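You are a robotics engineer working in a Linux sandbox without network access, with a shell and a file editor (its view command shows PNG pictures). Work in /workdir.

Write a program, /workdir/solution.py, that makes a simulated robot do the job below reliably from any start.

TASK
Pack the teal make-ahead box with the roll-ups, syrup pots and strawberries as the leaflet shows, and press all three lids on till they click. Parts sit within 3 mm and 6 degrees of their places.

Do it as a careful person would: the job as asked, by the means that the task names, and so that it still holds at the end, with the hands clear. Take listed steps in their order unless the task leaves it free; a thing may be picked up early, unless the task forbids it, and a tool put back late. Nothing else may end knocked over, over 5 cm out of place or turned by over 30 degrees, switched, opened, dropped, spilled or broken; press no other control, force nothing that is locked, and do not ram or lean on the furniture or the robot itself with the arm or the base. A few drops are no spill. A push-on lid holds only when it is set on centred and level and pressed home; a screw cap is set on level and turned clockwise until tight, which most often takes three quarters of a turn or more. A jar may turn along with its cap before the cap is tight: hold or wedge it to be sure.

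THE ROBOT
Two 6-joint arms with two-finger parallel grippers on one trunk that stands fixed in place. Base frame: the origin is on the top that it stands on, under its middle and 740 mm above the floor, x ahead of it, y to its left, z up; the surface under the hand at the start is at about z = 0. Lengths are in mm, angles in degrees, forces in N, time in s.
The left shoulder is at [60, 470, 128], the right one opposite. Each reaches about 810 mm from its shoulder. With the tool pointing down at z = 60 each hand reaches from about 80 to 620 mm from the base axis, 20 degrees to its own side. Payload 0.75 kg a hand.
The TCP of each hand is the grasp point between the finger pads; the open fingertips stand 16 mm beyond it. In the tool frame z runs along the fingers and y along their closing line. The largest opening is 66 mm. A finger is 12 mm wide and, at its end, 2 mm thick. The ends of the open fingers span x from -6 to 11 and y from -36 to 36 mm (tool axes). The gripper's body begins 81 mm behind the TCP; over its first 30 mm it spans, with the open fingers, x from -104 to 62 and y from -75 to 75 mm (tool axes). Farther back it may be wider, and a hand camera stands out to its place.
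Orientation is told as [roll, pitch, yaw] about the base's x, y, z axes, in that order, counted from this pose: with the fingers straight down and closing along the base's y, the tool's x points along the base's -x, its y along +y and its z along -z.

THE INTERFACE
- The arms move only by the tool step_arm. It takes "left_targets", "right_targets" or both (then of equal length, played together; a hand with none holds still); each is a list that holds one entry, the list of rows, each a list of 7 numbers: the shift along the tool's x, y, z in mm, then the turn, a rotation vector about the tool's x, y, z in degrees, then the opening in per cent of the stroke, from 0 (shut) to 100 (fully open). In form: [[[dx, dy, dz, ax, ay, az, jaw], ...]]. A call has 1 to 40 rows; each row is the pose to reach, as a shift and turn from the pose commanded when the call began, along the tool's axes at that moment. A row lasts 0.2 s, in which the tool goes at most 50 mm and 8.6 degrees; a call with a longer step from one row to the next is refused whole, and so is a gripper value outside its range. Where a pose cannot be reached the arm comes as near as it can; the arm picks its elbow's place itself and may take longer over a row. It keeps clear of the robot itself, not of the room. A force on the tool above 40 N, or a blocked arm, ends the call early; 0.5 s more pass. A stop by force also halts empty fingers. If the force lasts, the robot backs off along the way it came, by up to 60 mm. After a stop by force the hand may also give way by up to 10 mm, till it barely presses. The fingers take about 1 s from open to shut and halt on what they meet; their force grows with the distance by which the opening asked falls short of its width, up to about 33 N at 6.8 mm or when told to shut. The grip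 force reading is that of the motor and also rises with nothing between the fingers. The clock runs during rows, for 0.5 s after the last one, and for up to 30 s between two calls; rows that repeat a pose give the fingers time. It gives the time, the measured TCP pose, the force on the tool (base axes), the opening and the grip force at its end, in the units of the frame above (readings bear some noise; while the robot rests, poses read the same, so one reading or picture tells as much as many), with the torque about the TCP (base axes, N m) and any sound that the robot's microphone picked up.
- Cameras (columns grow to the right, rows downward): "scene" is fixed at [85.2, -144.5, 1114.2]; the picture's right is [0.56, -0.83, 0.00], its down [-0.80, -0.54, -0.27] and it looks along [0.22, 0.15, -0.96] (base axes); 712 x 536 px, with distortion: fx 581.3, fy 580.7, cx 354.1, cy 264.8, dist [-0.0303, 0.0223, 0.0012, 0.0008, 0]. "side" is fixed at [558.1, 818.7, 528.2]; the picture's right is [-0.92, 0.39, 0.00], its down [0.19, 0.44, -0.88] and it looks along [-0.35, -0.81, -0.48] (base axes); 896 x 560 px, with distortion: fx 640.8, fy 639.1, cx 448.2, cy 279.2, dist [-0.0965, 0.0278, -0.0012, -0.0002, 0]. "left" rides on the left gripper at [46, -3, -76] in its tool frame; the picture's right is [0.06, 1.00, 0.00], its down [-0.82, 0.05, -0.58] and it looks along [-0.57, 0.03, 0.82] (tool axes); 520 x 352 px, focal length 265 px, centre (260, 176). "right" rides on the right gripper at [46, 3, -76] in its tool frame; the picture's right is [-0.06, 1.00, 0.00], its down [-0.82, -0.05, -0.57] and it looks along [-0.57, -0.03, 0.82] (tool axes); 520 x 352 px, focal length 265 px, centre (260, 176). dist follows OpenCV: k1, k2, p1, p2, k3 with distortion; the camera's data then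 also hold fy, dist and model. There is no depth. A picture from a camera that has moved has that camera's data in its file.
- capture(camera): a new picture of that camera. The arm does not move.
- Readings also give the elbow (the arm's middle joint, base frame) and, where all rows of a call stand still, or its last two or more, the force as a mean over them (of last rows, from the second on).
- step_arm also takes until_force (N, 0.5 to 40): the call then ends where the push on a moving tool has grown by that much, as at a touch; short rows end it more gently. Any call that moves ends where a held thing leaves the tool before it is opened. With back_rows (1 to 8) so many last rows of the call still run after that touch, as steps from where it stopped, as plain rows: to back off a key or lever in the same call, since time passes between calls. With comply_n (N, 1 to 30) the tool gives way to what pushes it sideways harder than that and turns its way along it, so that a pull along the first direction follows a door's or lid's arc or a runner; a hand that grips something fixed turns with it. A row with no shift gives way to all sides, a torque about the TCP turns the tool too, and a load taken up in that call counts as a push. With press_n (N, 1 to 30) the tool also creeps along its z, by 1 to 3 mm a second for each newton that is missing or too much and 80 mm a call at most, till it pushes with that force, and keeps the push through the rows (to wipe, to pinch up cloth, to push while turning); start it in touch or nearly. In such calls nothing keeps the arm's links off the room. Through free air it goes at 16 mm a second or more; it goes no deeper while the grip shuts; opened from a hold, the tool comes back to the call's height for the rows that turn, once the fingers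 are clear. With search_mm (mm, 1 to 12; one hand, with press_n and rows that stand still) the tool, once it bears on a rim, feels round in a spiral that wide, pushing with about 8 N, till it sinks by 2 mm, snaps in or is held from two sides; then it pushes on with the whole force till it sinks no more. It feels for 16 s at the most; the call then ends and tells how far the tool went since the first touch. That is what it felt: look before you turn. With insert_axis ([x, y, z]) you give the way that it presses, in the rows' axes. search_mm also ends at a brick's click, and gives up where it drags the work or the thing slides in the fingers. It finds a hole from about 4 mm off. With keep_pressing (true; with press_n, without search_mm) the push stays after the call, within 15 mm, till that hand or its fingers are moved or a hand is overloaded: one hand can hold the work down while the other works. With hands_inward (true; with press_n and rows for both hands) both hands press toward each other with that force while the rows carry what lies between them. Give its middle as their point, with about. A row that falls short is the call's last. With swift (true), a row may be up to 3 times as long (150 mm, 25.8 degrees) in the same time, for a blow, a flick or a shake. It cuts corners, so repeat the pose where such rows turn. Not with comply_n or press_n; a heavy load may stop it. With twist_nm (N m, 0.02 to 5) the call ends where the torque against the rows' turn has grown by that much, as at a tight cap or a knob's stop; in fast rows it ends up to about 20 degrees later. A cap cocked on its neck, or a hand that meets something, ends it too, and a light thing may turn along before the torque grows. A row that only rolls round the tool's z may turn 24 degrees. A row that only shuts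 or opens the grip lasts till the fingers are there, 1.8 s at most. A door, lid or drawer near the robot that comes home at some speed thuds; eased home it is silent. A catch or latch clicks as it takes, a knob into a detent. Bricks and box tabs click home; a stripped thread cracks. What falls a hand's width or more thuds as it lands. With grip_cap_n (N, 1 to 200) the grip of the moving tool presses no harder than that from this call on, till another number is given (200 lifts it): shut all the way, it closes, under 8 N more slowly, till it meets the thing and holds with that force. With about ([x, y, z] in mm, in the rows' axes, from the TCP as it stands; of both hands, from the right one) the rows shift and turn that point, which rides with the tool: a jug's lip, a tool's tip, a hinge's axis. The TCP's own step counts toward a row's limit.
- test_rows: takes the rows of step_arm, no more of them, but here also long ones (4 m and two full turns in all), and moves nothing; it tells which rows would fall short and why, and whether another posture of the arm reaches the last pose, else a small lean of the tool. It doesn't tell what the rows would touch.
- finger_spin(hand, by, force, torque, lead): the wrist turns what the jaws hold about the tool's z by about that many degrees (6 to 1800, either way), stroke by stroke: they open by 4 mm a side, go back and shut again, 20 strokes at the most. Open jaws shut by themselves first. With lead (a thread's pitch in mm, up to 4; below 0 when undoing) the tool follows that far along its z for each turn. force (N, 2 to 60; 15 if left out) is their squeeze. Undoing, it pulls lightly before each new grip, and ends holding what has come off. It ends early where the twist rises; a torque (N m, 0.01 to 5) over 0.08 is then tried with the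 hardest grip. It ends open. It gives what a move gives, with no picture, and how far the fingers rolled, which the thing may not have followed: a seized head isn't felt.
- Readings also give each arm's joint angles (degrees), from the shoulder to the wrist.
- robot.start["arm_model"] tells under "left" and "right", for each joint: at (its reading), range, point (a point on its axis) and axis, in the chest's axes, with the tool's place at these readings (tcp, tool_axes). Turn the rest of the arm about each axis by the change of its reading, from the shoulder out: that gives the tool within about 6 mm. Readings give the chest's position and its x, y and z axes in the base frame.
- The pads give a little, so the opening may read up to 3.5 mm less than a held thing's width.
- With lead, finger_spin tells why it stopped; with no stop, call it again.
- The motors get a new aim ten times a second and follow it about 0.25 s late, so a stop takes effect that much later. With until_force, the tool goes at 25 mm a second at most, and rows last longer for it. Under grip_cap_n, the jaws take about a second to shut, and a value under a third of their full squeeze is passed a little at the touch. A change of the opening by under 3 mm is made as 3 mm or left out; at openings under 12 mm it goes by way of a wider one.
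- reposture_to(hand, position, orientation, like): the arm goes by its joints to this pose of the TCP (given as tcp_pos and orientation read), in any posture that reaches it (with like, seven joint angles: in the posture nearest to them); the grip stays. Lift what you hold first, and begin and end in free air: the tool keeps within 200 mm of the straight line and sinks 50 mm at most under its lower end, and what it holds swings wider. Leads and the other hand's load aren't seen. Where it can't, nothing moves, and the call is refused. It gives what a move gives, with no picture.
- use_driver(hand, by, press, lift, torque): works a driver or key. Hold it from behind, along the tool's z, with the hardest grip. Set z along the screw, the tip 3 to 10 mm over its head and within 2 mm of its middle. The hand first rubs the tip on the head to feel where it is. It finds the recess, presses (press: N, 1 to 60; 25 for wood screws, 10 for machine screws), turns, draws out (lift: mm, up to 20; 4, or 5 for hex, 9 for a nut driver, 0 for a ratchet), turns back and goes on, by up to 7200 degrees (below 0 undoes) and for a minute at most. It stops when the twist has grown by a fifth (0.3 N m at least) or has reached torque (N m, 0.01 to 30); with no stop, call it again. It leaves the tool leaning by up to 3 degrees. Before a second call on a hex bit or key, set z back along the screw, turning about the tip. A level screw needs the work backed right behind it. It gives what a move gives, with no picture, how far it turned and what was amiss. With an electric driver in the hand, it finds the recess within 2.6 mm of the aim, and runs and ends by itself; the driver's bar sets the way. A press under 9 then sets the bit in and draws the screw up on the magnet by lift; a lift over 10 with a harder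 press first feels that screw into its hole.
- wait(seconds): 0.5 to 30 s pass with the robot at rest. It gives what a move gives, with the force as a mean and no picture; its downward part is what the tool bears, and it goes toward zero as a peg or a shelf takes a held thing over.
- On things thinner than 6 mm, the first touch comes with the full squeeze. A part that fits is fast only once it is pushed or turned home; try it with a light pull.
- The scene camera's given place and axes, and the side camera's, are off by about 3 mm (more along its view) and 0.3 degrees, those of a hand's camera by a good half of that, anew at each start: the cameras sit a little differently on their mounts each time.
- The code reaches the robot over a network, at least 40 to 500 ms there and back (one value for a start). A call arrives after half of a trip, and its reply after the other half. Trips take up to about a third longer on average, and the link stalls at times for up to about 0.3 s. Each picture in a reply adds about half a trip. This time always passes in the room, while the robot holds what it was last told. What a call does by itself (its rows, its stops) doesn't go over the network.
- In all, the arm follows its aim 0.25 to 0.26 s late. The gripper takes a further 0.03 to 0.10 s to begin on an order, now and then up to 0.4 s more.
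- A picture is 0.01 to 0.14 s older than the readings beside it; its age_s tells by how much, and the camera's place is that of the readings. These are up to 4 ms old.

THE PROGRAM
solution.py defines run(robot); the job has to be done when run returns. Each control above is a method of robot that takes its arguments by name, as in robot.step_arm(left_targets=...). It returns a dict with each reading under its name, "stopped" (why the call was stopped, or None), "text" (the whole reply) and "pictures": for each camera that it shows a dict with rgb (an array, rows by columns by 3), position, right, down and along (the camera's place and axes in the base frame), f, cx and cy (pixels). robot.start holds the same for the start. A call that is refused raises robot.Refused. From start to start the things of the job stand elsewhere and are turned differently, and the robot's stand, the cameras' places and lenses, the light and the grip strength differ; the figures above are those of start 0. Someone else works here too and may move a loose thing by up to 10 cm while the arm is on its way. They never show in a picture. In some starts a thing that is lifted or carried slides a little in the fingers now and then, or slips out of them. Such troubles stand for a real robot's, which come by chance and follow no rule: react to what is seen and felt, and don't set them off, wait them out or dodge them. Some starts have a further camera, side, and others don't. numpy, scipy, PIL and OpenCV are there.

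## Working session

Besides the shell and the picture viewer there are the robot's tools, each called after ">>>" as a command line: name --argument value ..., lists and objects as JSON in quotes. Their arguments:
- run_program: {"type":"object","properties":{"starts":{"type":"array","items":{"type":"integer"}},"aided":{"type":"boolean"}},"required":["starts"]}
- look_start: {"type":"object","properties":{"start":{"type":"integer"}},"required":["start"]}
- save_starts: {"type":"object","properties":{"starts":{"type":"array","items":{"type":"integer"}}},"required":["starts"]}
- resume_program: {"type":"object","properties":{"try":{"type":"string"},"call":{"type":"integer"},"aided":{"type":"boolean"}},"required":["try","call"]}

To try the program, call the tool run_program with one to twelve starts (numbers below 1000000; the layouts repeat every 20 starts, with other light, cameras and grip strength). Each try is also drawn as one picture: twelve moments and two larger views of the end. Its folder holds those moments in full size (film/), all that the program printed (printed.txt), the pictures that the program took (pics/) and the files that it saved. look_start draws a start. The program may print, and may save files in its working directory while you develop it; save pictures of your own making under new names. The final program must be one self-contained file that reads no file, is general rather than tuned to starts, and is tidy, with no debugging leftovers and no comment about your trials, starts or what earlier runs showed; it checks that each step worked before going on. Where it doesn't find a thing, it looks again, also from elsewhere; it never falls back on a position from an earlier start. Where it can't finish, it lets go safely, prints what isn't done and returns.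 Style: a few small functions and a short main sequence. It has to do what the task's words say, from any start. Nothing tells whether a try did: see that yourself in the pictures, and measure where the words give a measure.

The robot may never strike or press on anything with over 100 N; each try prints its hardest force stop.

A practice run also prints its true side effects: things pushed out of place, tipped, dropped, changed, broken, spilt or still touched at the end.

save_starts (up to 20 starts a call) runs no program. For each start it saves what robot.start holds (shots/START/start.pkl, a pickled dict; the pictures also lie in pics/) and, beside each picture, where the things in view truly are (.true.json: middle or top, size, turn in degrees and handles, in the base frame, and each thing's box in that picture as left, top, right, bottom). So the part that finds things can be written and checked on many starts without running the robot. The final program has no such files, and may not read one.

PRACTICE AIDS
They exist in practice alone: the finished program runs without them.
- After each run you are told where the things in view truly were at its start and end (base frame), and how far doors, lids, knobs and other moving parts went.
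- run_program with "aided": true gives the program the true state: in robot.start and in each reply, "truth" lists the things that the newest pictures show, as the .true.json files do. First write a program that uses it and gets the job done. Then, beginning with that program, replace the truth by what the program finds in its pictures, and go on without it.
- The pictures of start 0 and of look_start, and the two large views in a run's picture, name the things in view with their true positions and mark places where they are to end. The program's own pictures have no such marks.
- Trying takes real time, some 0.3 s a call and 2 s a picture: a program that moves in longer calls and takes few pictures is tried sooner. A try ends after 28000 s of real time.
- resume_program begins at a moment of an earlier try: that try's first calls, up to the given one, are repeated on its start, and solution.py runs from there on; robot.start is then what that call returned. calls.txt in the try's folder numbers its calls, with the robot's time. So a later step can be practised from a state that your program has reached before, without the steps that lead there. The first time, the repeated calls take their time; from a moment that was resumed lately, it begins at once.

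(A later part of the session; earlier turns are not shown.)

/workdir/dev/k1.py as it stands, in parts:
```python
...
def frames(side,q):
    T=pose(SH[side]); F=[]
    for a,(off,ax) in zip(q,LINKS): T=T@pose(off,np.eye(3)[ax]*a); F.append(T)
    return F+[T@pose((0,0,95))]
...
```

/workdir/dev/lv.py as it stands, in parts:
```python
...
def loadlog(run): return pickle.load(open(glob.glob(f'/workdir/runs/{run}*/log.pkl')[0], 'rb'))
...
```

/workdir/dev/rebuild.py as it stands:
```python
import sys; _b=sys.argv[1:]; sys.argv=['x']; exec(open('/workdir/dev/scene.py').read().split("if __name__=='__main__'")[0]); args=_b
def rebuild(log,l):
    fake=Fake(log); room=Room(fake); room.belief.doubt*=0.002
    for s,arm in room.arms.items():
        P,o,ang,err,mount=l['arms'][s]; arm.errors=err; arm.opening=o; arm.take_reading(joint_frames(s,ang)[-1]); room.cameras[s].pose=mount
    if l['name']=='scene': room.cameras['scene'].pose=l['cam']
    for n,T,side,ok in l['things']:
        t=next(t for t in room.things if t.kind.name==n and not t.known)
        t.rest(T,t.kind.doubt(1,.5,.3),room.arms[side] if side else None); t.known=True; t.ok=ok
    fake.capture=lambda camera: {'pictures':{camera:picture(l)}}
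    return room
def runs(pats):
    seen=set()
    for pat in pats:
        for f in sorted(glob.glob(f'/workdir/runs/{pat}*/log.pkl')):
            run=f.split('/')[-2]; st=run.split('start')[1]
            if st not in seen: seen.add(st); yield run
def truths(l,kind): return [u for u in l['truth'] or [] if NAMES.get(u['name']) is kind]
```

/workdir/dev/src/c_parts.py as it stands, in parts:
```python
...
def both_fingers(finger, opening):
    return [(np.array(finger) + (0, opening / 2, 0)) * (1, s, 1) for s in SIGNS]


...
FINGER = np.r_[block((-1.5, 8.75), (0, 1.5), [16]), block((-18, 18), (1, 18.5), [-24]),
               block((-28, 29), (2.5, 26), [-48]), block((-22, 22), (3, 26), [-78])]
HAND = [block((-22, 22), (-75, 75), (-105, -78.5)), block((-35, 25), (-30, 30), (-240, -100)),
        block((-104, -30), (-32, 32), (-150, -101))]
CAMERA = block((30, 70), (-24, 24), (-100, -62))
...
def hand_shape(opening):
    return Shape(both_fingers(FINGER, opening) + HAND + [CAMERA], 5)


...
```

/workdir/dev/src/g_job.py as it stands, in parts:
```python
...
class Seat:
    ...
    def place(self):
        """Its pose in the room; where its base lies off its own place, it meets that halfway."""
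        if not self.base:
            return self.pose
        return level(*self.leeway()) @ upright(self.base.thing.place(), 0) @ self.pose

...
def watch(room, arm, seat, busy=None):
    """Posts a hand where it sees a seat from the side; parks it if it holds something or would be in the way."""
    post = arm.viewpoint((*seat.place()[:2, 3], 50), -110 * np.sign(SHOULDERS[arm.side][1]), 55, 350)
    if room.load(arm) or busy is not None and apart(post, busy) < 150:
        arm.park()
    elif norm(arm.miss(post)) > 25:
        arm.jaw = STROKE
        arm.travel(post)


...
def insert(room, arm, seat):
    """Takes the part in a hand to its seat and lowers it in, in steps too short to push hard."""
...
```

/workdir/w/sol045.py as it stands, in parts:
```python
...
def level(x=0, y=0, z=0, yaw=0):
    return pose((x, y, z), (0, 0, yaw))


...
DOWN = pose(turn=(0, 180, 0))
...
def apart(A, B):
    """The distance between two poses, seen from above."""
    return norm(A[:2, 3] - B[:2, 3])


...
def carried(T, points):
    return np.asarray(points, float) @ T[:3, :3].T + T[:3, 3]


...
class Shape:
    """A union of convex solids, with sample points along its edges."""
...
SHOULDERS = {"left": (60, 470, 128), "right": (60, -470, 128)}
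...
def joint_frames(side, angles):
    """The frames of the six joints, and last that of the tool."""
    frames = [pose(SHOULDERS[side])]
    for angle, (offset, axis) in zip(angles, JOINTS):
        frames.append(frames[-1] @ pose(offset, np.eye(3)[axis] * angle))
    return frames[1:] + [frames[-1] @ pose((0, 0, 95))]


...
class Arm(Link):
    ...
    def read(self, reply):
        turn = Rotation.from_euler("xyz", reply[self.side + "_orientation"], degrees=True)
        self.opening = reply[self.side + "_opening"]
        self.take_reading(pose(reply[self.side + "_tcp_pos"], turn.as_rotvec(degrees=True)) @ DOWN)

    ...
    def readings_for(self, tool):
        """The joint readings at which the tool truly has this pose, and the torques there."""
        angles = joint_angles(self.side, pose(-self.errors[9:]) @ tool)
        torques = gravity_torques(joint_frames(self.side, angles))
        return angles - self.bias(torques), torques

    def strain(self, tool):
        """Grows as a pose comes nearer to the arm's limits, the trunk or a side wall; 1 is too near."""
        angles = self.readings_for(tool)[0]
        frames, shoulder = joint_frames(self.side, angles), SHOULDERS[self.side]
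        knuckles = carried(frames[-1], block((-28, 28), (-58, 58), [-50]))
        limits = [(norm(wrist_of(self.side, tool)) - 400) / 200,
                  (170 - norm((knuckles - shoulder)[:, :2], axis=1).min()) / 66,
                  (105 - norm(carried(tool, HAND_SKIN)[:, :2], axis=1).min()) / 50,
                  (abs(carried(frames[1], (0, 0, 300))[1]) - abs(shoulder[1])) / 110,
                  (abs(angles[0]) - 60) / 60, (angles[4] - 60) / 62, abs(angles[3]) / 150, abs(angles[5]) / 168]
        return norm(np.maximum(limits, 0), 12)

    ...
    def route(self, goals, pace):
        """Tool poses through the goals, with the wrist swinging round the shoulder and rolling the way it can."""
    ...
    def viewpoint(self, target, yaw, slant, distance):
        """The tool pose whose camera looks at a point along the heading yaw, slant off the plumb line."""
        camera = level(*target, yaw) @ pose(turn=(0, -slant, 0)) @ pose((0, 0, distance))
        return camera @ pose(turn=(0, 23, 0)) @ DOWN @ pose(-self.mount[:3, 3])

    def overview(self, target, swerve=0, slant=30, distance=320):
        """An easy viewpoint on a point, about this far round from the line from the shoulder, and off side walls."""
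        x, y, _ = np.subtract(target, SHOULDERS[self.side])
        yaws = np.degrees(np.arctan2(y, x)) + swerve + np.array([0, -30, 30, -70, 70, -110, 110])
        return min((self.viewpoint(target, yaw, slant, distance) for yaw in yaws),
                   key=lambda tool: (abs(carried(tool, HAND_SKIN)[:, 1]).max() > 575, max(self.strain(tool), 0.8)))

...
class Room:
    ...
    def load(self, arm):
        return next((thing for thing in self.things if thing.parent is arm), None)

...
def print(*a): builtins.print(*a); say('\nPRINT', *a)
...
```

```bash
cd /workdir; grep -l "hardest press" runs/04*/trace.txt runs/03[6-9]*/trace.txt; for s in 2 9; do echo == $s; n=$(grep -n "hardest press" runs/047_start$s/trace.txt | head -1 | cut -d: -f1); sed -n "$((n-8)),$((n+30))p" runs/047_start$s/trace.txt | python3 -c "
import sys,re
for l in sys.stdin:
    l=l.rstrip()
    if l.startswith('LOOK'):
        h,t=l.split('s:',1); l=h+':'+';'.join(p for p in t.split(';') if '<' in p or 'SOUGHT' in p)
    print(re.sub(r' +',' ',l)[:290])"; done
```

```text
runs/044_start109/trace.txt
runs/047_start2/trace.txt
runs/047_start9/trace.txt
== 2
LOOK 7 #20 right 0: CAL <True 0.74/0.75/5 0.75/0.76/2 0.74/0.75/5>
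 #21 t=62 r (233.0 -108.5 191.0 | -114.8 tilt 31.9) o66.0 F[1.6, 3.4, -0.2] g0.1 miss [ 1. -1.3 -0.3]
LOOK 8 #22 right 0: CAL <True 0.87/0.77/8 0.87/0.76/0 0.87/0.77/8>
 #23 t=64 r (213.4 -96.9 190.7 | -121.0 tilt 31.9) o66.0 F[0.5, 1.1, 0.0] g0.1 miss [-1.3 -1.9 -0.6]
LOOK 9 #24 right 0: CAL <True 0.87/0.78/2 0.87/0.78/0 0.87/0.78/2>
 #25 t=68 r (207.6 29.1 190.5 | -154.9 tilt 18.9) o66.0 F[-0.2, -4.4, -2.1] g0.1 miss [0.9 0.4 1.3]
LOOK 10 #26 right 0: CAL <True 0.93/0.78/4 0.93/0.77/0 0.93/0.78/4>
 #27 t=73 r (244.4 -294.2 201.3 | -136.1 tilt 5.8) o66.0 F[3.1, 4.5, 0.5] g0.2 ['the right upper arm leant on something, up to 15 N'] miss [-1.2 2. -6.6]
 #28 t=74 r (244.6 -294.2 204.3 | -135.9 tilt 5.8) o66.0 F[2.9, 4.6, -2.3] g0.0 ['the right upper arm leant on something, up to 37 N', 'hardest press of base, trunk or arm so far: 37 N'] miss [-0.9 1.9 -3.6]
LOOK 11 #29 right 0.3:
 #30 t=78 r (249.5 -488.9 248.3 | -130.1 tilt 1.5) o66.0 F[0.5, 0.5, -2.0] g0.0 ['the right upper arm leant on something, up to 41 N', 'hardest press of base, trunk or arm so far: 41 N'] miss [-0.5 1.1 -1.7]
 #31 t=84 r (201.1 -265.3 202.1 | 8.1 tilt 7.9) o66.0 F[-0.7, -0.8, -0.5] g0.1 ['hardest press of base, trunk or arm so far: 41 N'] miss [-0.8 -1.3 -5.8]
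LOOK 12 #32 right 0.1: pot lid <0.96/0.96/2 0.96/0.96/1> d[ 7.1 -1.6 0. -0. 0. -0. ]
 #33 t=91 r (193.5 -219.1 212.9 | -117.2 tilt 7.3) o66.0 F[0.0, 0.8, -1.0] g0.0 ['hardest press of base, trunk or arm so far: 41 N'] miss [ 0.2 -0.5 0.7]
LOOK 13 #34 right 0.7: syrup pot ?? <0.38/0.45/1>; short divider <0.98/0.98/3 0.98/0.98/2> d[-0.8 -8.9 0. -0. -0. -0.3] ERR(4.5 0.2 0.3|-0.3)
-- fill box
-- approach box left
 #35 t=97 r (269.0 -118.7 208.5 | -70.0 tilt 31.5) o66.0 F[-2.6, -1.7, -1.0] g0.1 ['hardest press of base, trunk or arm so far: 41 N'] miss [ 0.1 0.1 -2.8]
 #36 t=101 l (294.2 197.1 157.5 | 176.8 tilt 0.4) o66.0 F[-2.1, 2.2, -1.4] g0.0 ['hardest press of base, trunk or arm so far: 41 N'] miss [ 2.2 -2.5 0.3]
LOOK 14 #37 left 0.3: box <1.00/0.94/1 1.00/0.94/1> ERR(3.3 0.1 0.2|-0.2)
 #38 t=104 l (326.8 199.1 95.5 | 176.9 tilt 0.2) o66.0 F[0.9, -0.8, 1.5] g0.1 ['hardest press of base, trunk or arm so far: 41 N'] miss [ 0.2 1. -0.5]
LOOK 15 #39 left 0.2: box <1.00/0.98/1 1.00/0.98/0> ERR(3.5 -0.0 0.2|-0.2)
CHECK box False offset [122.88 0.43 3.18] tries 0 rel [-10. 122.5 0.2 -0.1 0. -3.2]
-- grasp box left
 #40 t=107 l (327.3 200.0 93.7 | 176.8 tilt 0.1) o18.8 F[0.5, 0.6, 1.7] g0.1 ['hardest press of base, trunk or arm so far: 41 N']
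 #41 t=108 l (327.9 199.2 78.2 | 176.8 tilt 0.1) o18.8 F[1.0, -0.4, 0.5] g0.0 {'until_force': 15} ['hardest press of base, trunk or arm so far: 41 N'] miss [1.1 1.2 0.7]
LOOK 16 #42 left 0.2: box <1.00/0.91/0 1.00/0.91/0> ERR(3.5 0.0 0.2|-0.2)
 #43 t=112 l (326.3 196.8 46.8 | 177.0 tilt 0.1) o18.8 F[0.6, 0.4, 1.5] g0.0 {'until_force': 15} ['hardest press of base, trunk or arm so far: 41 N'] miss [-0.5 -1.1 0.6]
 #44 t=114 l (325.6 196.9 46.1 | 177.0 tilt 0.3) o3.6 F[1.1, -0.7, 4.7] g30.4 {'grip_cap_n': 200} ['hardest press of base, trunk or arm so far: 41 N']
 #45 t=116 l (323.2 198.0 67.0 | 177.2 tilt 1.1) o3.6 F[1.0, -0.1, -4.1] g30.2 ['hardest press of base, trunk or arm so far: 41 N'] miss [-2.4 1.1 -4.1]
LOOK 17 #46 left 0.2: box <0.92/0.92/0 0.92/0.91/0> ERR(2.3 -0.3 4.0|-0.8)
-- insert box left
-- carry box left
 #47 t=120 l (321.5 197.9 143.1 | 177.7 tilt 1.8) o3.6 F[0.2, 0.1, -4.0] g30.0 ['hardest press of base, trunk or arm so far: 41 N'] miss [-1.7 0.4 -4.8]
 #48 t=122 l (197.9 189.6 143.4 | -179.9 tilt 1.0) o3.6 F[1.2, -1.7, -3.3] g30.0 ['hardest press of base, trunk or arm so far: 41 N'] miss [ 1.1 1.3 -2.4]
LOOK 18 #49 left 0.2: box <0.94/0.94/0 0.92/0.92/0> ERR(2.7 -0.4 3.9|0.1)
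LOOK 19 #50 right 0.4: box <0.92/0.86/9 0.93/0.88/1> d[-0.5 0.2 -2.5 0. 1.1 0. ]
 #51 t=128 l (195.1 187.7 69.4 | -179.9 tilt 1.1) o3.6 F[0.1, -0.2, -1.4] g29.9 ['hardest press of base, trunk or arm so far: 41 N'] miss [-1.8 -0.7 -0.5]
 #52 t=130 l (195.3 188.2 59.0 | -180.0 tilt 1.1) o3.6 F[0.3, -0.3, -1.3] g29.9 ['hardest press of base, trunk or arm so far: 41 N'] miss [-1.6 -0.2 -0.9]
== 9
LOOK 146 #375 right 0.1: pot lid NO <0.02/0.02/0 0.03/0.03/0 0.03/0.03/0>
PRINT Setback: the pot lid is not where it was

-- recover
 #376 t=639 r (146.4 -281.9 92.4 | -119.7 tilt 13.1) o65.9 F[-0.1, 0.0, -1.3] g0.1
 #377 t=641 r (153.0 -266.1 160.3 | -119.6 tilt 13.1) o65.9 F[-0.1, -0.4, -1.8] g0.1
 #378 t=645 r (216.1 -368.4 219.6 | -44.8 tilt 7.0) o65.9 F[-0.3, 0.2, -0.9] g0.0 ['the right upper arm leant on something, up to 17 N'] miss [-0.1 -0.2 1.3]
LOOK 147 #379 right 0.3: SOUGHT pot lid (88.7 -318.4 -0.0 | -0.0 tilt 0.0)
 #380 t=648 r (228.3 -340.7 217.7 | -79.0 tilt 6.8) o65.9 F[1.4, 0.8, 0.4] g0.0 stopped in row 7 (right hand): the arm was blocked (upper arm on something outside); the commanded pose is now the measured one ['the right upper arm leant on something, up to 44 N', 'hardest press of base, tru
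LOOK 148 #381 right 0.7: SOUGHT pot lid (88.5 -318.4 -0.0 | -0.0 tilt 0.0)
-- approach pot lid right
 #382 t=652 r (233.8 -344.4 211.4 | -85.8 tilt 3.9) o65.9 F[-0.1, 0.4, 0.0] g0.0 stopped in row 3 (right hand): the arm was blocked (upper arm on something outside); the commanded pose is now the measured one ['the right upper arm leant on something, up to 36 N', 'hardest press of base, tr
PRINT Setback: stopped in row 3 (right hand): the arm was blocked (upper arm on something outside); the commanded pose is now the measured one

-- recover
-- approach pot lid right
 #383 t=655 r (235.8 -353.3 199.7 | -97.2 tilt 0.2) o65.9 F[-0.2, -0.4, -1.1] g0.1 stopped in row 4 (right hand): the arm was blocked (upper arm on something outside); the commanded pose is now the measured one ['the right upper arm leant on something, up to 39 N', 'hardest press of base, 
PRINT Setback: stopped in row 4 (right hand): the arm was blocked (upper arm on something outside); the commanded pose is now the measured one

-- recover
-- approach pot lid right
 #384 t=658 r (237.3 -355.1 198.8 | -99.8 tilt 1.4) o65.9 F[-0.7, 0.0, -1.5] g0.0 stopped in row 3 (right hand): the arm was blocked (upper arm on something outside); the commanded pose is now the measured one ['the right upper arm leant on something, up to 38 N', 'hardest press of base, t
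PRINT Setback: stopped in row 3 (right hand): the arm was blocked (upper arm on something outside); the commanded pose is now the measured one

-- recover
-- approach pot lid right
 #385 t=661 r (236.6 -356.4 194.0 | -103.3 tilt 2.9) o65.9 F[-1.2, -0.6, -1.6] g0.0 stopped in row 3 (right hand): the arm was blocked (upper arm on something outside); the commanded pose is now the measured one ['the right upper arm leant on something, up to 29 N', 'hardest press of base,
PRINT Setback: stopped in row 3 (right hand): the arm was blocked (upper arm on something outside); the commanded pose is now the measured one

-- recover
-- approach pot lid right
 #386 t=664 r (229.1 -356.9 185.5 | -111.1 tilt 6.1) o65.9 F[-0.3, 0.2, -1.0] g0.0 stopped in row 3 (right hand): the arm was blocked (upper arm on something outside); the commanded pose is now the measured one ['the right upper arm leant on something, up to 36 N', 'hardest press of base, 
PRINT Setback: stopped in row 3 (right hand): the arm was blocked (upper arm on something outside); the commanded pose is now the measured one

-- recover
-- approach pot lid right
 #387 t=667 r (228.3 -356.3 185.0 | -111.1 tilt 6.8) o65.9 F[0.3, 1.0, 0.4] g0.1 stopped in row 3 (right hand): the arm was blocked (upper arm on something outside); the commanded pose is now the measured one ['the right upper arm leant on something, up to 40 N', 'hardest press of base, tr
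PRINT Setback: stopped in row 3 (right hand): the arm was blocked (upper arm on something outside); the commanded pose is now the measured one
```

```bash
cd /workdir; cat > dev/elb.py <<'E'
import sys,glob,pickle,numpy as np
for run in sys.argv[1:]:
    log=pickle.load(open(f'/workdir/runs/{run}/log.pkl','rb')); n=0
    for l in log:
        if l['kind'] in('step','capture'): n+=1
        if l['kind']=='step':
            r=l['r']; s='left' if 'left_targets' in l['k'] else 'right'
            if 'leant' in r['text'] or 'blocked' in r['text']:
                print(run,n,s,'prev',prev[s],'->',r[s+'_elbow'],np.round(r[s+'_joint angles']),r[s+'_tcp_pos'],[x for x in r['text'].split('\n') if 'leant' in x])
            prev={k:r[k+'_elbow'] for k in('left','right')}
E
python3 dev/elb.py 047_start2 047_start9 044_start109; grep -l "leant" runs/*/trace.txt | tr '\n' ' '
```

```text
047_start2 27 right prev [90.1, -292.1, 375.1] -> [14.9, -514.8, 427.1] [ 45. -23.   0. 119.  -2.  79.  -4.] [244.9, -297.9, 198.1] ['the right upper arm leant on something, up to 15 N']
047_start2 28 right prev [14.9, -514.8, 427.1] -> [14.9, -514.8, 427.1] [ 45. -23.   0. 118.  -2.  80.  -4.] [245.2, -297.9, 201.1] ['the right upper arm leant on something, up to 37 N']
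047_start2 30 right prev [14.9, -514.8, 427.1] -> [-43.9, -463.8, 416.1] [ -3. -31.   0. 116.  -3.  97. -57.] [247.5, -492.2, 245.5] ['the right upper arm leant on something, up to 41 N']
047_start9 369 right prev [29.8, -495.9, 431.1] -> [37.9, -515.9, 429.9] [ 65. -21.   0. 134.   0.  79.   0.] [136.6, -305.5, 116.2] ['the right upper arm leant on something, up to 5 N']
047_start9 378 right prev [51.8, -487.0, 433.0] -> [-35.0, -516.9, 415.0] [  26.  -31.    0.  121.    6.   93. -113.] [217.4, -370.3, 217.8] ['the right upper arm leant on something, up to 17 N']
047_start9 380 right prev [-35.0, -516.9, 415.0] -> [-19.8, -520.0, 419.1] [ 32. -29.   0. 120.   6.  87. -74.] [229.8, -342.3, 215.8] ['the right upper arm leant on something, up to 44 N']
047_start9 382 right prev [-19.8, -520.0, 419.1] -> [-17.0, -518.9, 420.0] [ 33. -29.   0. 121.   3.  86. -66.] [235.2, -345.8, 209.7] ['the right upper arm leant on something, up to 36 N']
047_start9 383 right prev [-17.0, -518.9, 420.0] -> [-12.0, -519.1, 421.0] [ 34. -28.   0. 122.  -1.  86. -53.] [237.1, -354.7, 198.2] ['the right upper arm leant on something, up to 39 N']
047_start9 384 right prev [-12.0, -519.1, 421.0] -> [-10.8, -518.9, 422.0] [ 34. -28.   0. 122.  -2.  86. -50.] [238.7, -356.4, 197.3] ['the right upper arm leant on something, up to 38 N']
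047_start9 385 right prev [-10.8, -518.9, 422.0] -> [-6.9, -517.9, 422.0] [ 35. -27.   0. 123.  -3.  86. -45.] [238.0, -357.7, 192.6] ['the right upper arm leant on something, up to 29 N']
047_start9 386 right prev [-6.9, -517.9, 422.0] -> [-1.1, -518.1, 424.0] [ 38. -26.   0. 124.  -5.  87. -35.] [230.5, -358.1, 184.2] ['the right upper arm leant on something, up to 36 N']
047_start9 387 right prev [-1.1, -518.1, 424.0] -> [1.0, -518.0, 424.0] [ 39. -26.   0. 124.  -6.  87. -34.] [229.8, -357.5, 183.7] ['the right upper arm leant on something, up to 40 N']
047_start9 388 right prev [1.0, -518.0, 424.0] -> [5.9, -517.1, 425.0] [ 41. -25.   0. 124.  -6.  87. -30.] [224.0, -354.4, 178.3] ['the right upper arm leant on something, up to 36 N']
047_start9 389 right prev [5.9, -517.1, 425.0] -> [12.0, -517.0, 426.1] [ 45. -24.   0. 125.  -7.  87. -30.] [218.9, -346.1, 173.6] ['the right upper arm leant on something, up to 32 N']
047_start9 390 right prev [12.0, -517.0, 426.1] -> [27.1, -518.1, 428.1] [ 56. -22.   0. 136.  14.  85.  33.] [108.7, -313.9, 123.5] ['the right upper arm leant on something, up to 32 N']
044_start109 32 right prev [-44.1, -518.1, 412.0] -> [-23.9, -519.1, 418.1] [ 30. -30.   0. 122.   6.  86. -88.] [228.1, -349.1, 205.6] ['the right upper arm leant on something, up to 43 N']
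044_start109 385 right prev [34.0, -492.9, 432.1] -> [36.9, -518.1, 428.9] [ 65. -21.   0. 135.   0.  79.   0.] [136.7, -306.8, 115.3] ['the right upper arm leant on something, up to 15 N']
runs/019_start2/trace.txt runs/026_start16/trace.txt runs/027_start29/trace.txt runs/028_start41/trace.txt runs/029_start54/trace.txt runs/029_start56/trace.txt runs/030_start58/trace.txt runs/030_start62/trace.txt runs/031_start69/trace.txt runs/032_start69/trace.txt runs/037_start82/trace.txt runs/043_start102/trace.txt runs/044_start109/trace.txt runs/045_start122/trace.txt runs/047_start2/trace.txt runs/047_start9/trace.txt 
```

>>> look_start --start 9

```text
clock: 0.0
left_tcp_pos: [326.3, 378.2, 296.1]
left_orientation: [0.3, 0.7, -0.1]
left_contact_force: [0.3, -0.1, -0.2]
left_torque: [0.01, 0.01, 0.0]
left_opening: 65.9
left_grasp_force: 0.1
left_joint angles: [19.1, -13.0, 0.0, 91.0, -0.1, 102.8, 18.9]
left_elbow: [51.0, 472.9, 434.0]
right_tcp_pos: [395.6, -469.8, 203.3]
right_orientation: [-0.1, 0.8, 0.2]
right_contact_force: [0.7, -0.1, 0.2]
right_torque: [-0.02, 0.0, 0.02]
right_opening: 65.9
right_grasp_force: 0.0
right_joint angles: [0.1, -3.8, 0.0, 99.2, -0.1, 85.5, -0.2]
right_elbow: [100.0, -469.9, 430.9]
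chest position: [-0.1, 0.0, 128.1]
chest axes: [[1.0, 0.0, 0.0], [0.0, 1.0, 0.0], [0.0, 0.0, 1.0]]
pictures: runs/048_start9/pics/000_scene.png, runs/048_start9/pics/000_right.png, runs/048_start9/pics/000_left.png, runs/048_start9/pics/000_side.png
```

View /workdir/runs/048_start9/pics/000_side.png

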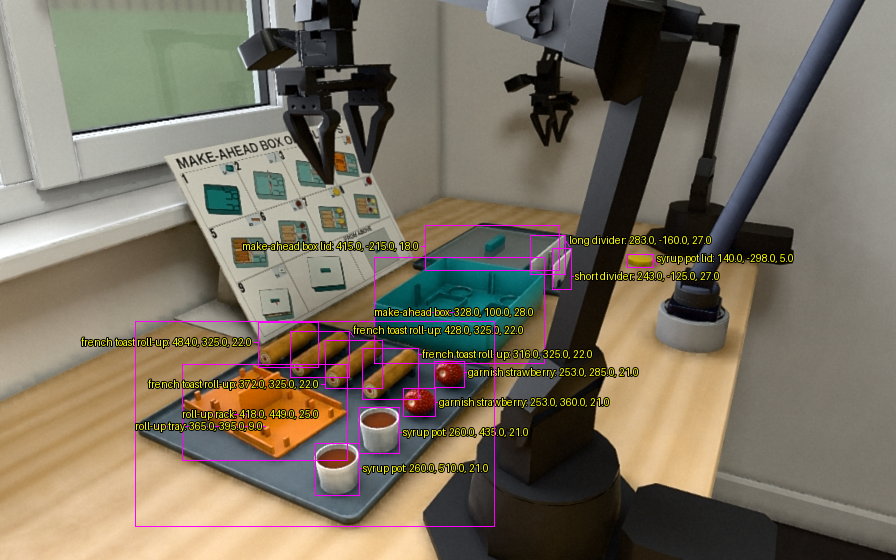

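View /workdir/runs/048_start9/pics/000_scene.png

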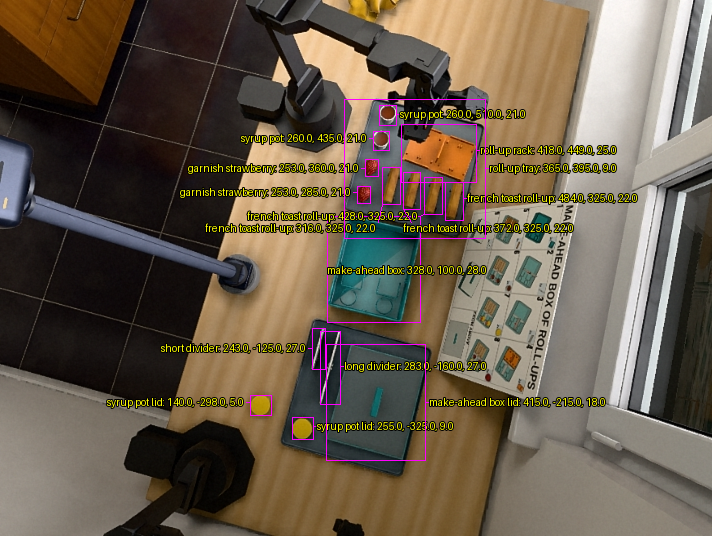

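```bash
cd /workdir; python3 dev/elb.py 026_start16 027_start29 028_start41 029_start54 029_start56 030_start58 030_start62 031_start69 032_start69 037_start82 043_start102 045_start122 2>&1 | cut -c1-230
```

```text
026_start16 408 right prev [-39.9, -523.0, 411.9] -> [-35.9, -468.1, 418.0] [  -1.  -30.    0.  120.    8.   89. -107.] [264.3, -446.8, 217.0] ['the right upper arm leant on something, up to 4 N']
027_start29 360 right prev [29.1, -497.0, 431.1] -> [38.1, -517.1, 429.1] [ 64. -21.   0. 134.   0.  79.   0.] [136.9, -306.2, 114.9] ['the right upper arm leant on something, up to 19 N']
028_start41 114 right prev [56.1, -274.0, 363.2] -> [46.0, -262.1, 351.0] [ 94.  32.   0.  89. -49.  79. 118.] [178.1, -27.0, 66.7] ['the right forearm leant on something, up to 8 N']
028_start41 117 right prev [46.0, -262.1, 351.0] -> [45.9, -261.0, 350.9] [ 94.  32.   0.  89. -49.  79. 118.] [178.2, -27.2, 66.6] ['the right forearm leant on something, up to 8 N']
028_start41 118 right prev [45.9, -261.0, 350.9] -> [45.9, -261.0, 350.9] [ 94.  32.   0.  89. -49.  79. 118.] [178.3, -27.3, 66.5] ['the right forearm leant on something, up to 8 N']
028_start41 119 right prev [45.9, -261.0, 350.9] -> [43.2, -271.9, 359.8] [ 95.  29.   0.  86. -48.  84. 111.] [169.6, -27.3, 101.0] ['the right forearm leant on something, up to 8 N']
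029_start54 34 right prev [-46.0, -461.1, 415.1] -> [-12.1, -520.9, 421.0] [ 35. -28.   0. 120.   3.  88. -92.] [227.8, -337.9, 213.2] ['the right upper arm leant on something, up to 45 N']
029_start54 36 right prev [-12.1, -520.9, 421.0] -> [95.1, -433.1, 430.0] [ 46.  -2.   0. 101.  28.  67. -72.] [272.9, -123.3, 207.8] ['the right upper arm leant on something, up to 9 N']
029_start56 30 right prev [-15.9, -474.0, 424.1] -> [-38.0, -523.1, 413.1] [  28.  -32.    0.  124.    8.   89. -111.] [210.9, -358.5, 205.4] ['the right upper arm leant on something, up to 35 N']
029_start56 372 right prev [28.0, -497.1, 430.9] -> [-9.0, -523.0, 421.1] [ 38. -28.   0. 139.   1.  68.   7.] [214.4, -347.3, 113.7] ['the right upper arm leant on something, up to 9 N']
029_start56 374 right prev [-9.0, -523.0, 421.1] -> [24.0, -496.1, 431.0] [ 36. -20.   0. 136.   1.  61.   6.] [246.9, -328.8, 98.6] ['the right upper arm leant on something, up to 13 N']
030_start58 62 right prev [58.9, -466.2, 434.0] -> [41.0, -524.1, 429.1] [ 71. -22.   0. 116.  -3.  81.  42.] [155.4, -225.8, 211.7] ['the right upper arm leant on something, up to 21 N']
030_start58 64 right prev [41.0, -524.1, 429.1] -> [-13.9, -478.7, 425.0] [   7.  -25.    0.  118.    9.   87. -100.] [281.2, -410.2, 214.5] ['the right upper arm leant on something, up to 13 N']
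030_start58 74 right prev [18.0, -489.9, 430.1] -> [-33.9, -521.0, 415.2] [  29.  -32.    0.  123.    8.   92. -108.] [206.9, -359.2, 212.0] ['the right upper arm leant on something, up to 36 N']
030_start58 76 right prev [-33.9, -521.0, 415.2] -> [-36.0, -513.9, 414.9] [ 25. -32.   0. 122.   8.  84. -62.] [243.5, -356.8, 218.1] ['the right upper arm leant on something, up to 39 N']
030_start62 25 right prev [89.2, -293.9, 377.0] -> [14.0, -515.0, 427.1] [ 44. -23.   0. 120.  -2.  78.  -4.] [245.0, -299.5, 194.0] ['the right upper arm leant on something, up to 29 N']
030_start62 26 right prev [14.0, -515.0, 427.1] -> [14.0, -515.0, 427.1] [ 44. -23.   0. 120.  -2.  79.  -4.] [244.3, -300.3, 193.7] ['the right upper arm leant on something, up to 42 N']
031_start69 30 right prev [-35.0, -516.9, 414.9] -> [-12.9, -518.0, 420.9] [ 33. -28.   0. 121.   6.  85. -84.] [230.1, -333.2, 205.5] ['the right upper arm leant on something, up to 34 N']
032_start69 30 right prev [-34.9, -518.1, 415.0] -> [-11.0, -519.0, 422.0] [ 34. -28.   0. 121.   6.  84. -80.] [230.3, -328.1, 205.2] ['the right upper arm leant on something, up to 37 N']
037_start82 25 right prev [90.0, -293.9, 376.1] -> [14.0, -515.2, 427.0] [ 44. -23.   0. 118.  -2.  79.  -4.] [248.9, -295.6, 205.1] ['the right upper arm leant on something, up to 6 N']
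043_start102 27 right prev [91.1, -290.9, 374.0] -> [13.9, -515.1, 427.0] [ 44. -23.   0. 118.  -2.  80.  -3.] [247.6, -298.2, 205.9] ['the right upper arm leant on something, up to 8 N']
043_start102 29 right prev [13.9, -515.1, 427.0] -> [-47.1, -461.1, 414.3] [ -5. -32.   0. 115.  -2.  98. -59.] [246.2, -493.9, 249.9] ['the right upper arm leant on something, up to 16 N']
045_start122 27 right prev [91.1, -289.1, 373.0] -> [14.9, -515.2, 427.0] [ 45. -23.   0. 119.  -3.  79.  -3.] [245.6, -298.6, 198.8] ['the right upper arm leant on something, up to 15 N']
045_start122 29 right prev [14.9, -515.2, 427.0] -> [-51.1, -459.9, 413.0] [ -5. -33.   0. 116.  -2.  97. -59.] [243.0, -494.4, 247.7] ['the right upper arm leant on something, up to 29 N']
```

```bash
cd /workdir; python3 - <<'E'
import json,glob
for s in range(20):
    T={}
    for f in glob.glob(f'shots/{s}/*.true.json')+glob.glob(f'shots/{s}/pics/*.true.json'):
        j=json.load(open(f)); j=j['things'] if isinstance(j,dict) else j
        for t in j: T[(t['name'],tuple(t['centre']))]=t
    print(s,[(n[:14],[round(x) for x in c[:2]]) for (n,c) in T if n in('syrup pot lid','short divider','make-ahead box','syrup pot')])
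E
cat > dev/elb2.py <<'E'
import sys,glob,pickle,re,numpy as np
for f in sorted(glob.glob('/workdir/runs/04[3-7]*/log.pkl')):
    run=f.split('/')[-2]; st=int(run.split('start')[1])
    log=pickle.load(open(f,'rb')); n=0; out=[]
    for l in log:
        if l['kind'] in('step','capture'): n+=1
        if l['kind']=='step':
            r=l['r']; s='left' if 'left_targets' in l['k'] else 'right'
            o=abs(r[s+'_elbow'][1])-470
            if o>33 and s=='right': out.append(f"#{n}:{o:.0f}({r[s+'_tcp_pos'][0]:.0f},{r[s+'_tcp_pos'][1]:.0f},{r[s+'_tcp_pos'][2]:.0f})")
    if out: print(run,'SHIFT' if st%20 in(2,7,9,10,14,16,18) else '',' '.join(out[:8]))
E
python3 dev/elb2.py
```

```text
0 [('make-ahead box', [344, -11]), ('short divider', [243, -225]), ('syrup pot', [260, 410]), ('syrup pot', [260, 335]), ('syrup pot lid', [132, -285]), ('syrup pot lid', [264, -447])]
1 [('make-ahead box', [362, -19]), ('short divider', [243, -225]), ('syrup pot', [240, 425]), ('syrup pot', [260, 335]), ('syrup pot lid', [245, -345]), ('syrup pot lid', [261, -447])]
2 [('make-ahead box', [314, 85]), ('short divider', [243, -125]), ('syrup pot', [250, 519]), ('syrup pot', [266, 442]), ('syrup pot lid', [104, -283]), ('syrup pot lid', [255, -325])]
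3 [('make-ahead box', [363, -5]), ('short divider', [243, -225]), ('syrup pot', [239, 432]), ('syrup pot', [260, 335]), ('syrup pot lid', [139, -303]), ('syrup pot lid', [255, -425])]
4 [('make-ahead box', [337, -18]), ('short divider', [243, -225]), ('syrup pot', [269, 432]), ('syrup pot', [260, 335]), ('syrup pot lid', [109, -269]), ('syrup pot lid', [255, -425])]
5 [('make-ahead box', [294, -12]), ('short divider', [243, -225]), ('syrup pot', [260, 410]), ('syrup pot', [260, 335]), ('syrup pot lid', [112, -308]), ('syrup pot lid', [255, -425])]
6 [('make-ahead box', [367, -14]), ('short divider', [243, -225]), ('syrup pot', [240, 406]), ('syrup pot', [264, 330]), ('syrup pot lid', [245, -345]), ('syrup pot lid', [272, -441])]
7 [('make-ahead box', [305, 90]), ('short divider', [243, -125]), ('syrup pot', [258, 528]), ('syrup pot', [265, 439]), ('syrup pot lid', [113, -170]), ('syrup pot lid', [276, -324])]
8 [('make-ahead box', [363, -12]), ('short divider', [243, -225]), ('syrup pot', [260, 410]), ('syrup pot', [260, 335]), ('syrup pot lid', [54, -272]), ('syrup pot lid', [255, -425])]
9 [('make-ahead box', [328, 100]), ('short divider', [243, -125]), ('syrup pot', [260, 510]), ('syrup pot', [260, 435]), ('syrup pot lid', [140, -298]), ('syrup pot lid', [255, -325])]
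10 [('make-ahead box', [344, 45]), ('short divider', [243, -175]), ('syrup pot', [260, 460]), ('syrup pot', [260, 385]), ('syrup pot lid', [68, -238]), ('syrup pot lid', [249, -389])]
11 [('make-ahead box', [372, -2]), ('short divider', [243, -225]), ('syrup pot', [254, 426]), ('syrup pot', [275, 364]), ('syrup pot lid', [59, -339]), ('syrup pot lid', [266, -430])]
12 [('make-ahead box', [266, -33]), ('short divider', [243, -225]), ('syrup pot', [260, 410]), ('syrup pot', [260, 335]), ('syrup pot lid', [135, -312]), ('syrup pot lid', [255, -425])]
13 [('make-ahead box', [271, -3]), ('short divider', [243, -225]), ('syrup pot', [260, 410]), ('syrup pot', [260, 335]), ('syrup pot lid', [99, -278]), ('syrup pot lid', [267, -443])]
14 [('make-ahead box', [345, 90]), ('short divider', [243, -125]), ('syrup pot', [260, 510]), ('syrup pot', [260, 435]), ('syrup pot lid', [74, -246]), ('syrup pot lid', [255, -325])]
15 [('make-ahead box', [336, -10]), ('short divider', [243, -225]), ('syrup pot', [254, 420]), ('syrup pot', [260, 335]), ('syrup pot lid', [132, -354]), ('syrup pot lid', [255, -425])]
16 [('make-ahead box', [338, 88]), ('short divider', [243, -125]), ('syrup pot', [281, 517]), ('syrup pot', [260, 435]), ('syrup pot lid', [75, -299]), ('syrup pot lid', [247, -334])]
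17 [('make-ahead box', [348, -4]), ('short divider', [243, -225]), ('syrup pot', [260, 410]), ('syrup pot', [260, 335]), ('syrup pot lid', [100, -339]), ('syrup pot lid', [255, -425])]
18 [('make-ahead box', [339, 92]), ('short divider', [243, -125]), ('syrup pot', [260, 510]), ('syrup pot', [260, 435]), ('syrup pot lid', [245, -245]), ('syrup pot lid', [255, -325])]
19 [('make-ahead box', [299, -30]), ('short divider', [243, -225]), ('syrup pot', [260, 410]), ('syrup pot', [260, 335]), ('syrup pot lid', [94, -338]), ('syrup pot lid', [255, -425])]
043_start100  #29:47(252,-371,211) #386:34(216,-277,207) #420:39(130,-297,120)
043_start101  #27:38(261,-364,209) #30:50(204,-322,210) #446:45(214,-361,116)
043_start102 SHIFT #27:45(248,-298,206) #474:35(236,-354,116)
043_start103  #27:40(275,-363,207) #334:34(222,-278,205) #379:38(148,-298,117)
043_start104  #27:52(238,-379,209) #388:34(110,-287,119)
043_start105  #381:34(225,-270,213)
043_start95  #27:51(247,-369,210) #30:34(230,-380,208) #359:34(218,-276,215) #393:34(141,-347,126) #404:36(136,-347,119) #542:35(190,-222,135)
043_start96 SHIFT #27:41(260,-288,206) #32:49(176,-273,204) #383:50(221,-353,112)
043_start97  #27:48(256,-360,205) #30:54(200,-329,207) #41:57(226,-337,207) #60:41(245,-333,208) #66:40(247,-335,210) #120:45(234,-295,209) #146:55(228,-339,210) #172:45(233,-297,208)
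043_start98 SHIFT #33:34(263,-279,208) #438:41(231,-343,116)
043_start99  #386:33(109,-329,130) #397:35(103,-336,120)
044_start106  #27:39(273,-360,212) #336:34(224,-271,217) #370:53(217,-359,118) #381:34(243,-336,121) #594:34(190,-209,137)
044_start108  #27:39(270,-363,209) #355:36(219,-266,212)
044_start109 SHIFT #27:37(255,-282,205) #30:48(216,-378,206) #32:49(228,-349,206) #385:48(137,-307,115) #396:34(144,-291,117) #417:37(236,-348,115)
044_start110 SHIFT #27:50(259,-320,207) #403:37(224,-249,212) #474:38(225,-413,116)
044_start111  #21:39(259,-175,197) #27:35(280,-356,208) #354:34(225,-269,212) #411:57(51,-332,115)
044_start112  #538:33(220,-229,220) #592:36(189,-220,137)
044_start113  #38:35(184,-253,209) #368:34(220,-273,223) #511:35(218,-227,222) #564:41(185,-219,136)
044_start114 SHIFT #501:38(237,-347,114)
044_start115  #27:52(245,-369,208) #30:34(229,-380,207) #359:35(216,-276,213) #404:39(135,-350,119)
044_start117  #27:49(254,-360,206) #30:55(199,-326,208) #386:36(217,-271,213) #420:38(105,-326,124) #431:44(102,-334,118)
044_start97  #27:46(256,-359,206) #30:53(200,-329,206) #424:38(214,-270,214) #458:39(107,-327,125) #469:39(102,-331,115)
045_start101  #27:37(263,-363,208) #384:44(216,-360,116)
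045_start106  #27:39(272,-361,212) #372:53(217,-360,118) #383:33(242,-335,120)
045_start116 SHIFT #27:40(262,-286,206) #32:43(179,-266,204) #370:48(227,-359,115)
045_start118 SHIFT #28:35(263,-282,204) #31:38(197,-219,211) #455:41(229,-343,114)
045_start119  #416:37(103,-337,120)
045_start120  #27:47(254,-367,210) #30:49(212,-358,206) #337:34(215,-278,207) #371:38(133,-299,116)
045_start121  #27:38(260,-363,209) #388:44(215,-360,115)
045_start122 SHIFT #27:45(246,-299,199) #402:35(236,-348,112)
045_start123  #27:40(275,-364,206) #358:35(221,-274,206)
045_start124  #27:52(238,-377,206) #335:33(214,-279,212)
045_start125  #345:34(224,-268,212)
045_start88  #27:37(272,-363,208) #387:36(219,-266,212) #432:34(46,-267,114)
047_start0  #27:47(253,-371,210) #30:51(207,-356,205) #372:38(210,-275,209) #422:39(132,-299,118) #583:33(211,-228,209) #614:35(212,-238,210) #662:35(210,-235,209) #733:37(185,-228,129)
047_start1  #27:38(262,-363,212) #357:34(218,-266,223) #391:43(216,-362,116)
047_start2 SHIFT #27:45(245,-298,198) #28:45(245,-298,201) #33:35(195,-222,210) #381:34(113,-281,118) #402:36(236,-350,114)
047_start3  #27:40(275,-364,210) #334:36(222,-272,208)
047_start4  #29:50(241,-376,209)
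047_start5  #351:36(223,-266,216)
047_start6  #27:40(271,-361,210) #406:51(219,-362,119) #417:36(240,-339,118)
047_start8  #28:40(269,-359,205) #87:36(264,-338,215) #388:38(215,-266,214) #433:34(46,-270,114) #595:36(214,-224,211) #619:37(212,-222,213) #659:34(215,-221,212)
047_start9 SHIFT #27:36(256,-280,206) #30:48(218,-363,204) #369:46(137,-306,116) #378:47(217,-370,218) #380:50(230,-342,216) #382:49(235,-346,210) #383:49(237,-355,198) #384:49(239,-356,197)
```

```bash
cd /workdir; cp -r dev/src dev/src_047; cat > dev/e1.py <<'E'
import sys; sys.path.insert(0,'/workdir/dev'); from ed import *
sub('e_arm','''                  (abs(carried(frames[1], (0, 0, 300))[1]) - abs(shoulder[1])) / 110,
''','''                  min(self.elbow_out(tool) / 40, 1 + self.elbow_out(tool) / 1000),
''')
sub('e_arm','''    def strain(self, tool):''','''    def elbow_out(self, tool):
        """How far the elbow swings out beyond the shoulder, where a side wall may stand."""
        return abs(joint_frames(self.side, self.readings_for(tool)[0])[2][1, 3]) - abs(SHOULDERS[self.side][1])

    def strain(self, tool):''')
E
python3 dev/e1.py
cat > dev/elb3.py <<'E'
exec(open('/workdir/dev/rebuild.py').read())
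log=loadlog('047_start9'); l=[x for x in log if x['kind']=='look'][20]; room=rebuild(log,l); arm=room.arms['right']
rng=np.random.default_rng(0)
P=[('park',level(250,-490,250,50)@DOWN),('post',arm.viewpoint((195,75,50),110,55,350))]
for k in range(60):
    t=(rng.uniform(40,400),rng.uniform(-480,-100),10); sw=rng.choice([0,40,-40,15,-15])
    T=arm.overview(t,sw); P.append((f'ov{np.round(t[:2])}{sw}',T))
outs=np.array([arm.elbow_out(T) for n,T in P]); st=np.array([arm.strain(T) for n,T in P]); print('ends',np.sort(outs)[-12:].round(), np.sort(st)[-12:].round(2))
res=[]
for k in range(400):
    i,j=rng.integers(0,len(P),2)
    if k<62: i,j=0,k
    if i==j or max(st[i],st[j])>1.3: continue
    arm.pose=P[i][1]; o=max(arm.elbow_out(T) for T in arm.route([P[j][1]],30)); res.append((round(o),round(outs[i]),round(outs[j]),P[i][0],P[j][0]))
res.sort(reverse=True)
for r in res[:12]: print(r)
print(np.percentile([r[0] for r in res],[50,80,90,95]))
E
python3 dev/elb3.py
```

```text
ends [ 30.  30.  31.  32.  34.  39.  60.  60.  67.  84. 118. 143.] [0.83 0.85 0.87 0.95 0.95 1.   1.06 1.07 1.08 1.09 1.16 1.33]
(118, 118, 0, 'ov[  50. -433.]0', 'ov[ 103. -152.]0')
(118, 25, 118, 'ov[ 273. -246.]15', 'ov[  50. -433.]0')
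(118, 19, 118, 'ov[ 304. -210.]-15', 'ov[  50. -433.]0')
(118, 15, 118, 'ov[ 323. -322.]-40', 'ov[  50. -433.]0')
(118, 6, 118, 'ov[ 343. -455.]0', 'ov[  50. -433.]0')
(118, 0, 118, 'ov[ 103. -152.]0', 'ov[  50. -433.]0')
(118, -10, 118, 'ov[ 266. -128.]-40', 'ov[  50. -433.]0')
(118, -11, 118, 'park', 'ov[  50. -433.]0')
(118, -12, 118, 'ov[ 269. -377.]40', 'ov[  50. -433.]0')
(118, -28, 118, 'ov[ 351. -107.]0', 'ov[  50. -433.]0')
(117, 118, 13, 'ov[  50. -433.]0', 'ov[ 300. -280.]0')
(117, 118, 9, 'ov[  50. -433.]0', 'ov[ 162. -331.]-40')
[25.  39.  60.  81.5]
```

```bash
cd /workdir; cat > dev/e2.py <<'E'
import sys; sys.path.insert(0,'/workdir/dev'); from ed import *
sub('e_arm','''                  min(self.elbow_out(tool) / 40, 1 + self.elbow_out(tool) / 1000),
''','''                  (abs(frames[2][1, 3]) - abs(shoulder[1])) / 33,
''')
cut('e_arm','    def elbow_out(self, tool):','    def strain(self, tool):','')
sub('g_job','''    post = arm.viewpoint((*seat.place()[:2, 3], 50), -110 * np.sign(SHOULDERS[arm.side][1]), 55, 350)
    if room.load(arm) or busy is not None and apart(post, busy) < 150:
''','''    target, out = (*seat.place()[:2, 3], 50), np.sign(SHOULDERS[arm.side][1])
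    post = min((arm.viewpoint(target, -yaw * out, 55, 350) for yaw in (110, 118, 126)),
               key=lambda tool: max(arm.strain(tool), 1.1))
    if room.load(arm) or arm.strain(post) > 1.3 or busy is not None and apart(post, busy) < 150:
''')
sub('c_parts','''    return Shape(both_fingers(FINGER, opening) + HAND + [CAMERA], 5)
''','''    """The hand with the space between its fingers, in which nothing else may stand."""
    fingers = both_fingers(FINGER, opening)
    between = np.minimum(0.98 * np.vstack(fingers), (np.inf, np.inf, 8))
    return Shape([*fingers, between, *HAND, CAMERA], 5)
''')
E
python3 dev/e2.py
python3 - <<'E'
s=open('/workdir/dev/elb3.py').read()
s=s.replace("rng=np.random.default_rng(0)","rng=np.random.default_rng(0)\nArm.elbow_out=lambda self,tool: abs(joint_frames(self.side, self.readings_for(tool)[0])[2][1, 3]) - 470")
s+='''
print('skipped',[n for (n,T),x in zip(P,st) if x>1.3])
for y in (75,5,-8,-78,-150):
  for x in (148,195,242):
    print((x,y),[(round(arm.elbow_out(T)),round(arm.strain(T),2)) for T in [arm.viewpoint((x,y,50),yaw,55,350) for yaw in (110,118,126)]])
'''
open('/workdir/dev/elb3.py','w').write(s)
E
python3 dev/elb3.py
```

```text
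ends [19. 20. 25. 25. 25. 25. 37. 39. 42. 54. 60. 68.] [0.83 0.85 0.89 0.95 0.95 1.2  1.44 1.6  1.64 1.83 2.   2.14]
(80, 6, 39, 'ov[ 343. -455.]0', 'ov[  94. -309.]-15')
(70, 0, 10, 'ov[ 103. -152.]0', 'ov[ 323. -389.]15')
(61, -11, 39, 'park', 'ov[  94. -309.]-15')
(60, 10, -8, 'ov[ 323. -389.]15', 'ov[ 178. -101.]-15')
(58, 39, 11, 'ov[  94. -309.]-15', 'ov[ 372. -379.]-15')
(53, 10, 19, 'ov[ 323. -389.]15', 'ov[ 304. -210.]-15')
(53, 10, 19, 'ov[ 323. -389.]15', 'ov[ 304. -210.]-15')
(51, 10, 9, 'ov[ 323. -389.]15', 'ov[ 162. -331.]-40')
(47, 14, 10, 'ov[ 288. -332.]-15', 'ov[ 323. -389.]15')
(47, 6, -9, 'ov[ 343. -455.]0', 'ov[  55. -202.]-15')
(47, -11, 0, 'park', 'ov[ 103. -152.]0')
(45, 10, 15, 'ov[ 323. -389.]15', 'ov[ 323. -322.]-40')
[18.  26.  36.  39.8]
skipped ['ov[  50. -433.]0', 'ov[  61. -352.]-15', 'ov[ 123. -460.]15', 'ov[ 171. -440.]-15', 'ov[  85. -370.]40', 'ov[  92. -326.]-15']
(148, 75) [(-19, np.float64(0.42)), (-47, np.float64(0.48)), (-76, np.float64(0.53))]
(195, 75) [(-39, np.float64(0.46)), (-65, np.float64(0.5)), (-92, np.float64(0.56))]
(242, 75) [(-58, np.float64(0.48)), (-81, np.float64(0.53)), (-107, np.float64(0.68))]
(148, 5) [(19, np.float64(0.57)), (-9, np.float64(0.53)), (-36, np.float64(0.57))]
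(195, 5) [(-5, np.float64(0.51)), (-30, np.float64(0.55)), (-54, np.float64(0.59))]
(242, 5) [(-25, np.float64(0.53)), (-46, np.float64(0.57)), (-69, np.float64(0.6))]
(148, -8) [(24, np.float64(0.72)), (-4, np.float64(0.54)), (-30, np.float64(0.58))]
(195, -8) [(-1, np.float64(0.52)), (-24, np.float64(0.56)), (-48, np.float64(0.6))]
(242, -8) [(-21, np.float64(0.54)), (-41, np.float64(0.58)), (-62, np.float64(0.61))]
(148, -78) [(35, np.float64(1.05)), (14, np.float64(0.6)), (-6, np.float64(0.64))]
(195, -78) [(12, np.float64(0.58)), (-4, np.float64(0.62)), (-22, np.float64(0.65))]
(242, -78) [(-4, np.float64(0.6)), (-18, np.float64(0.63)), (-35, np.float64(0.66))]
(148, -150) [(14, np.float64(0.65)), (11, np.float64(0.68)), (3, np.float64(0.7))]
(195, -150) [(6, np.float64(0.66)), (1, np.float64(0.69)), (-7, np.float64(0.71))]
(242, -150) [(0, np.float64(0.67)), (-5, np.float64(0.69)), (-14, np.float64(0.72))]
```

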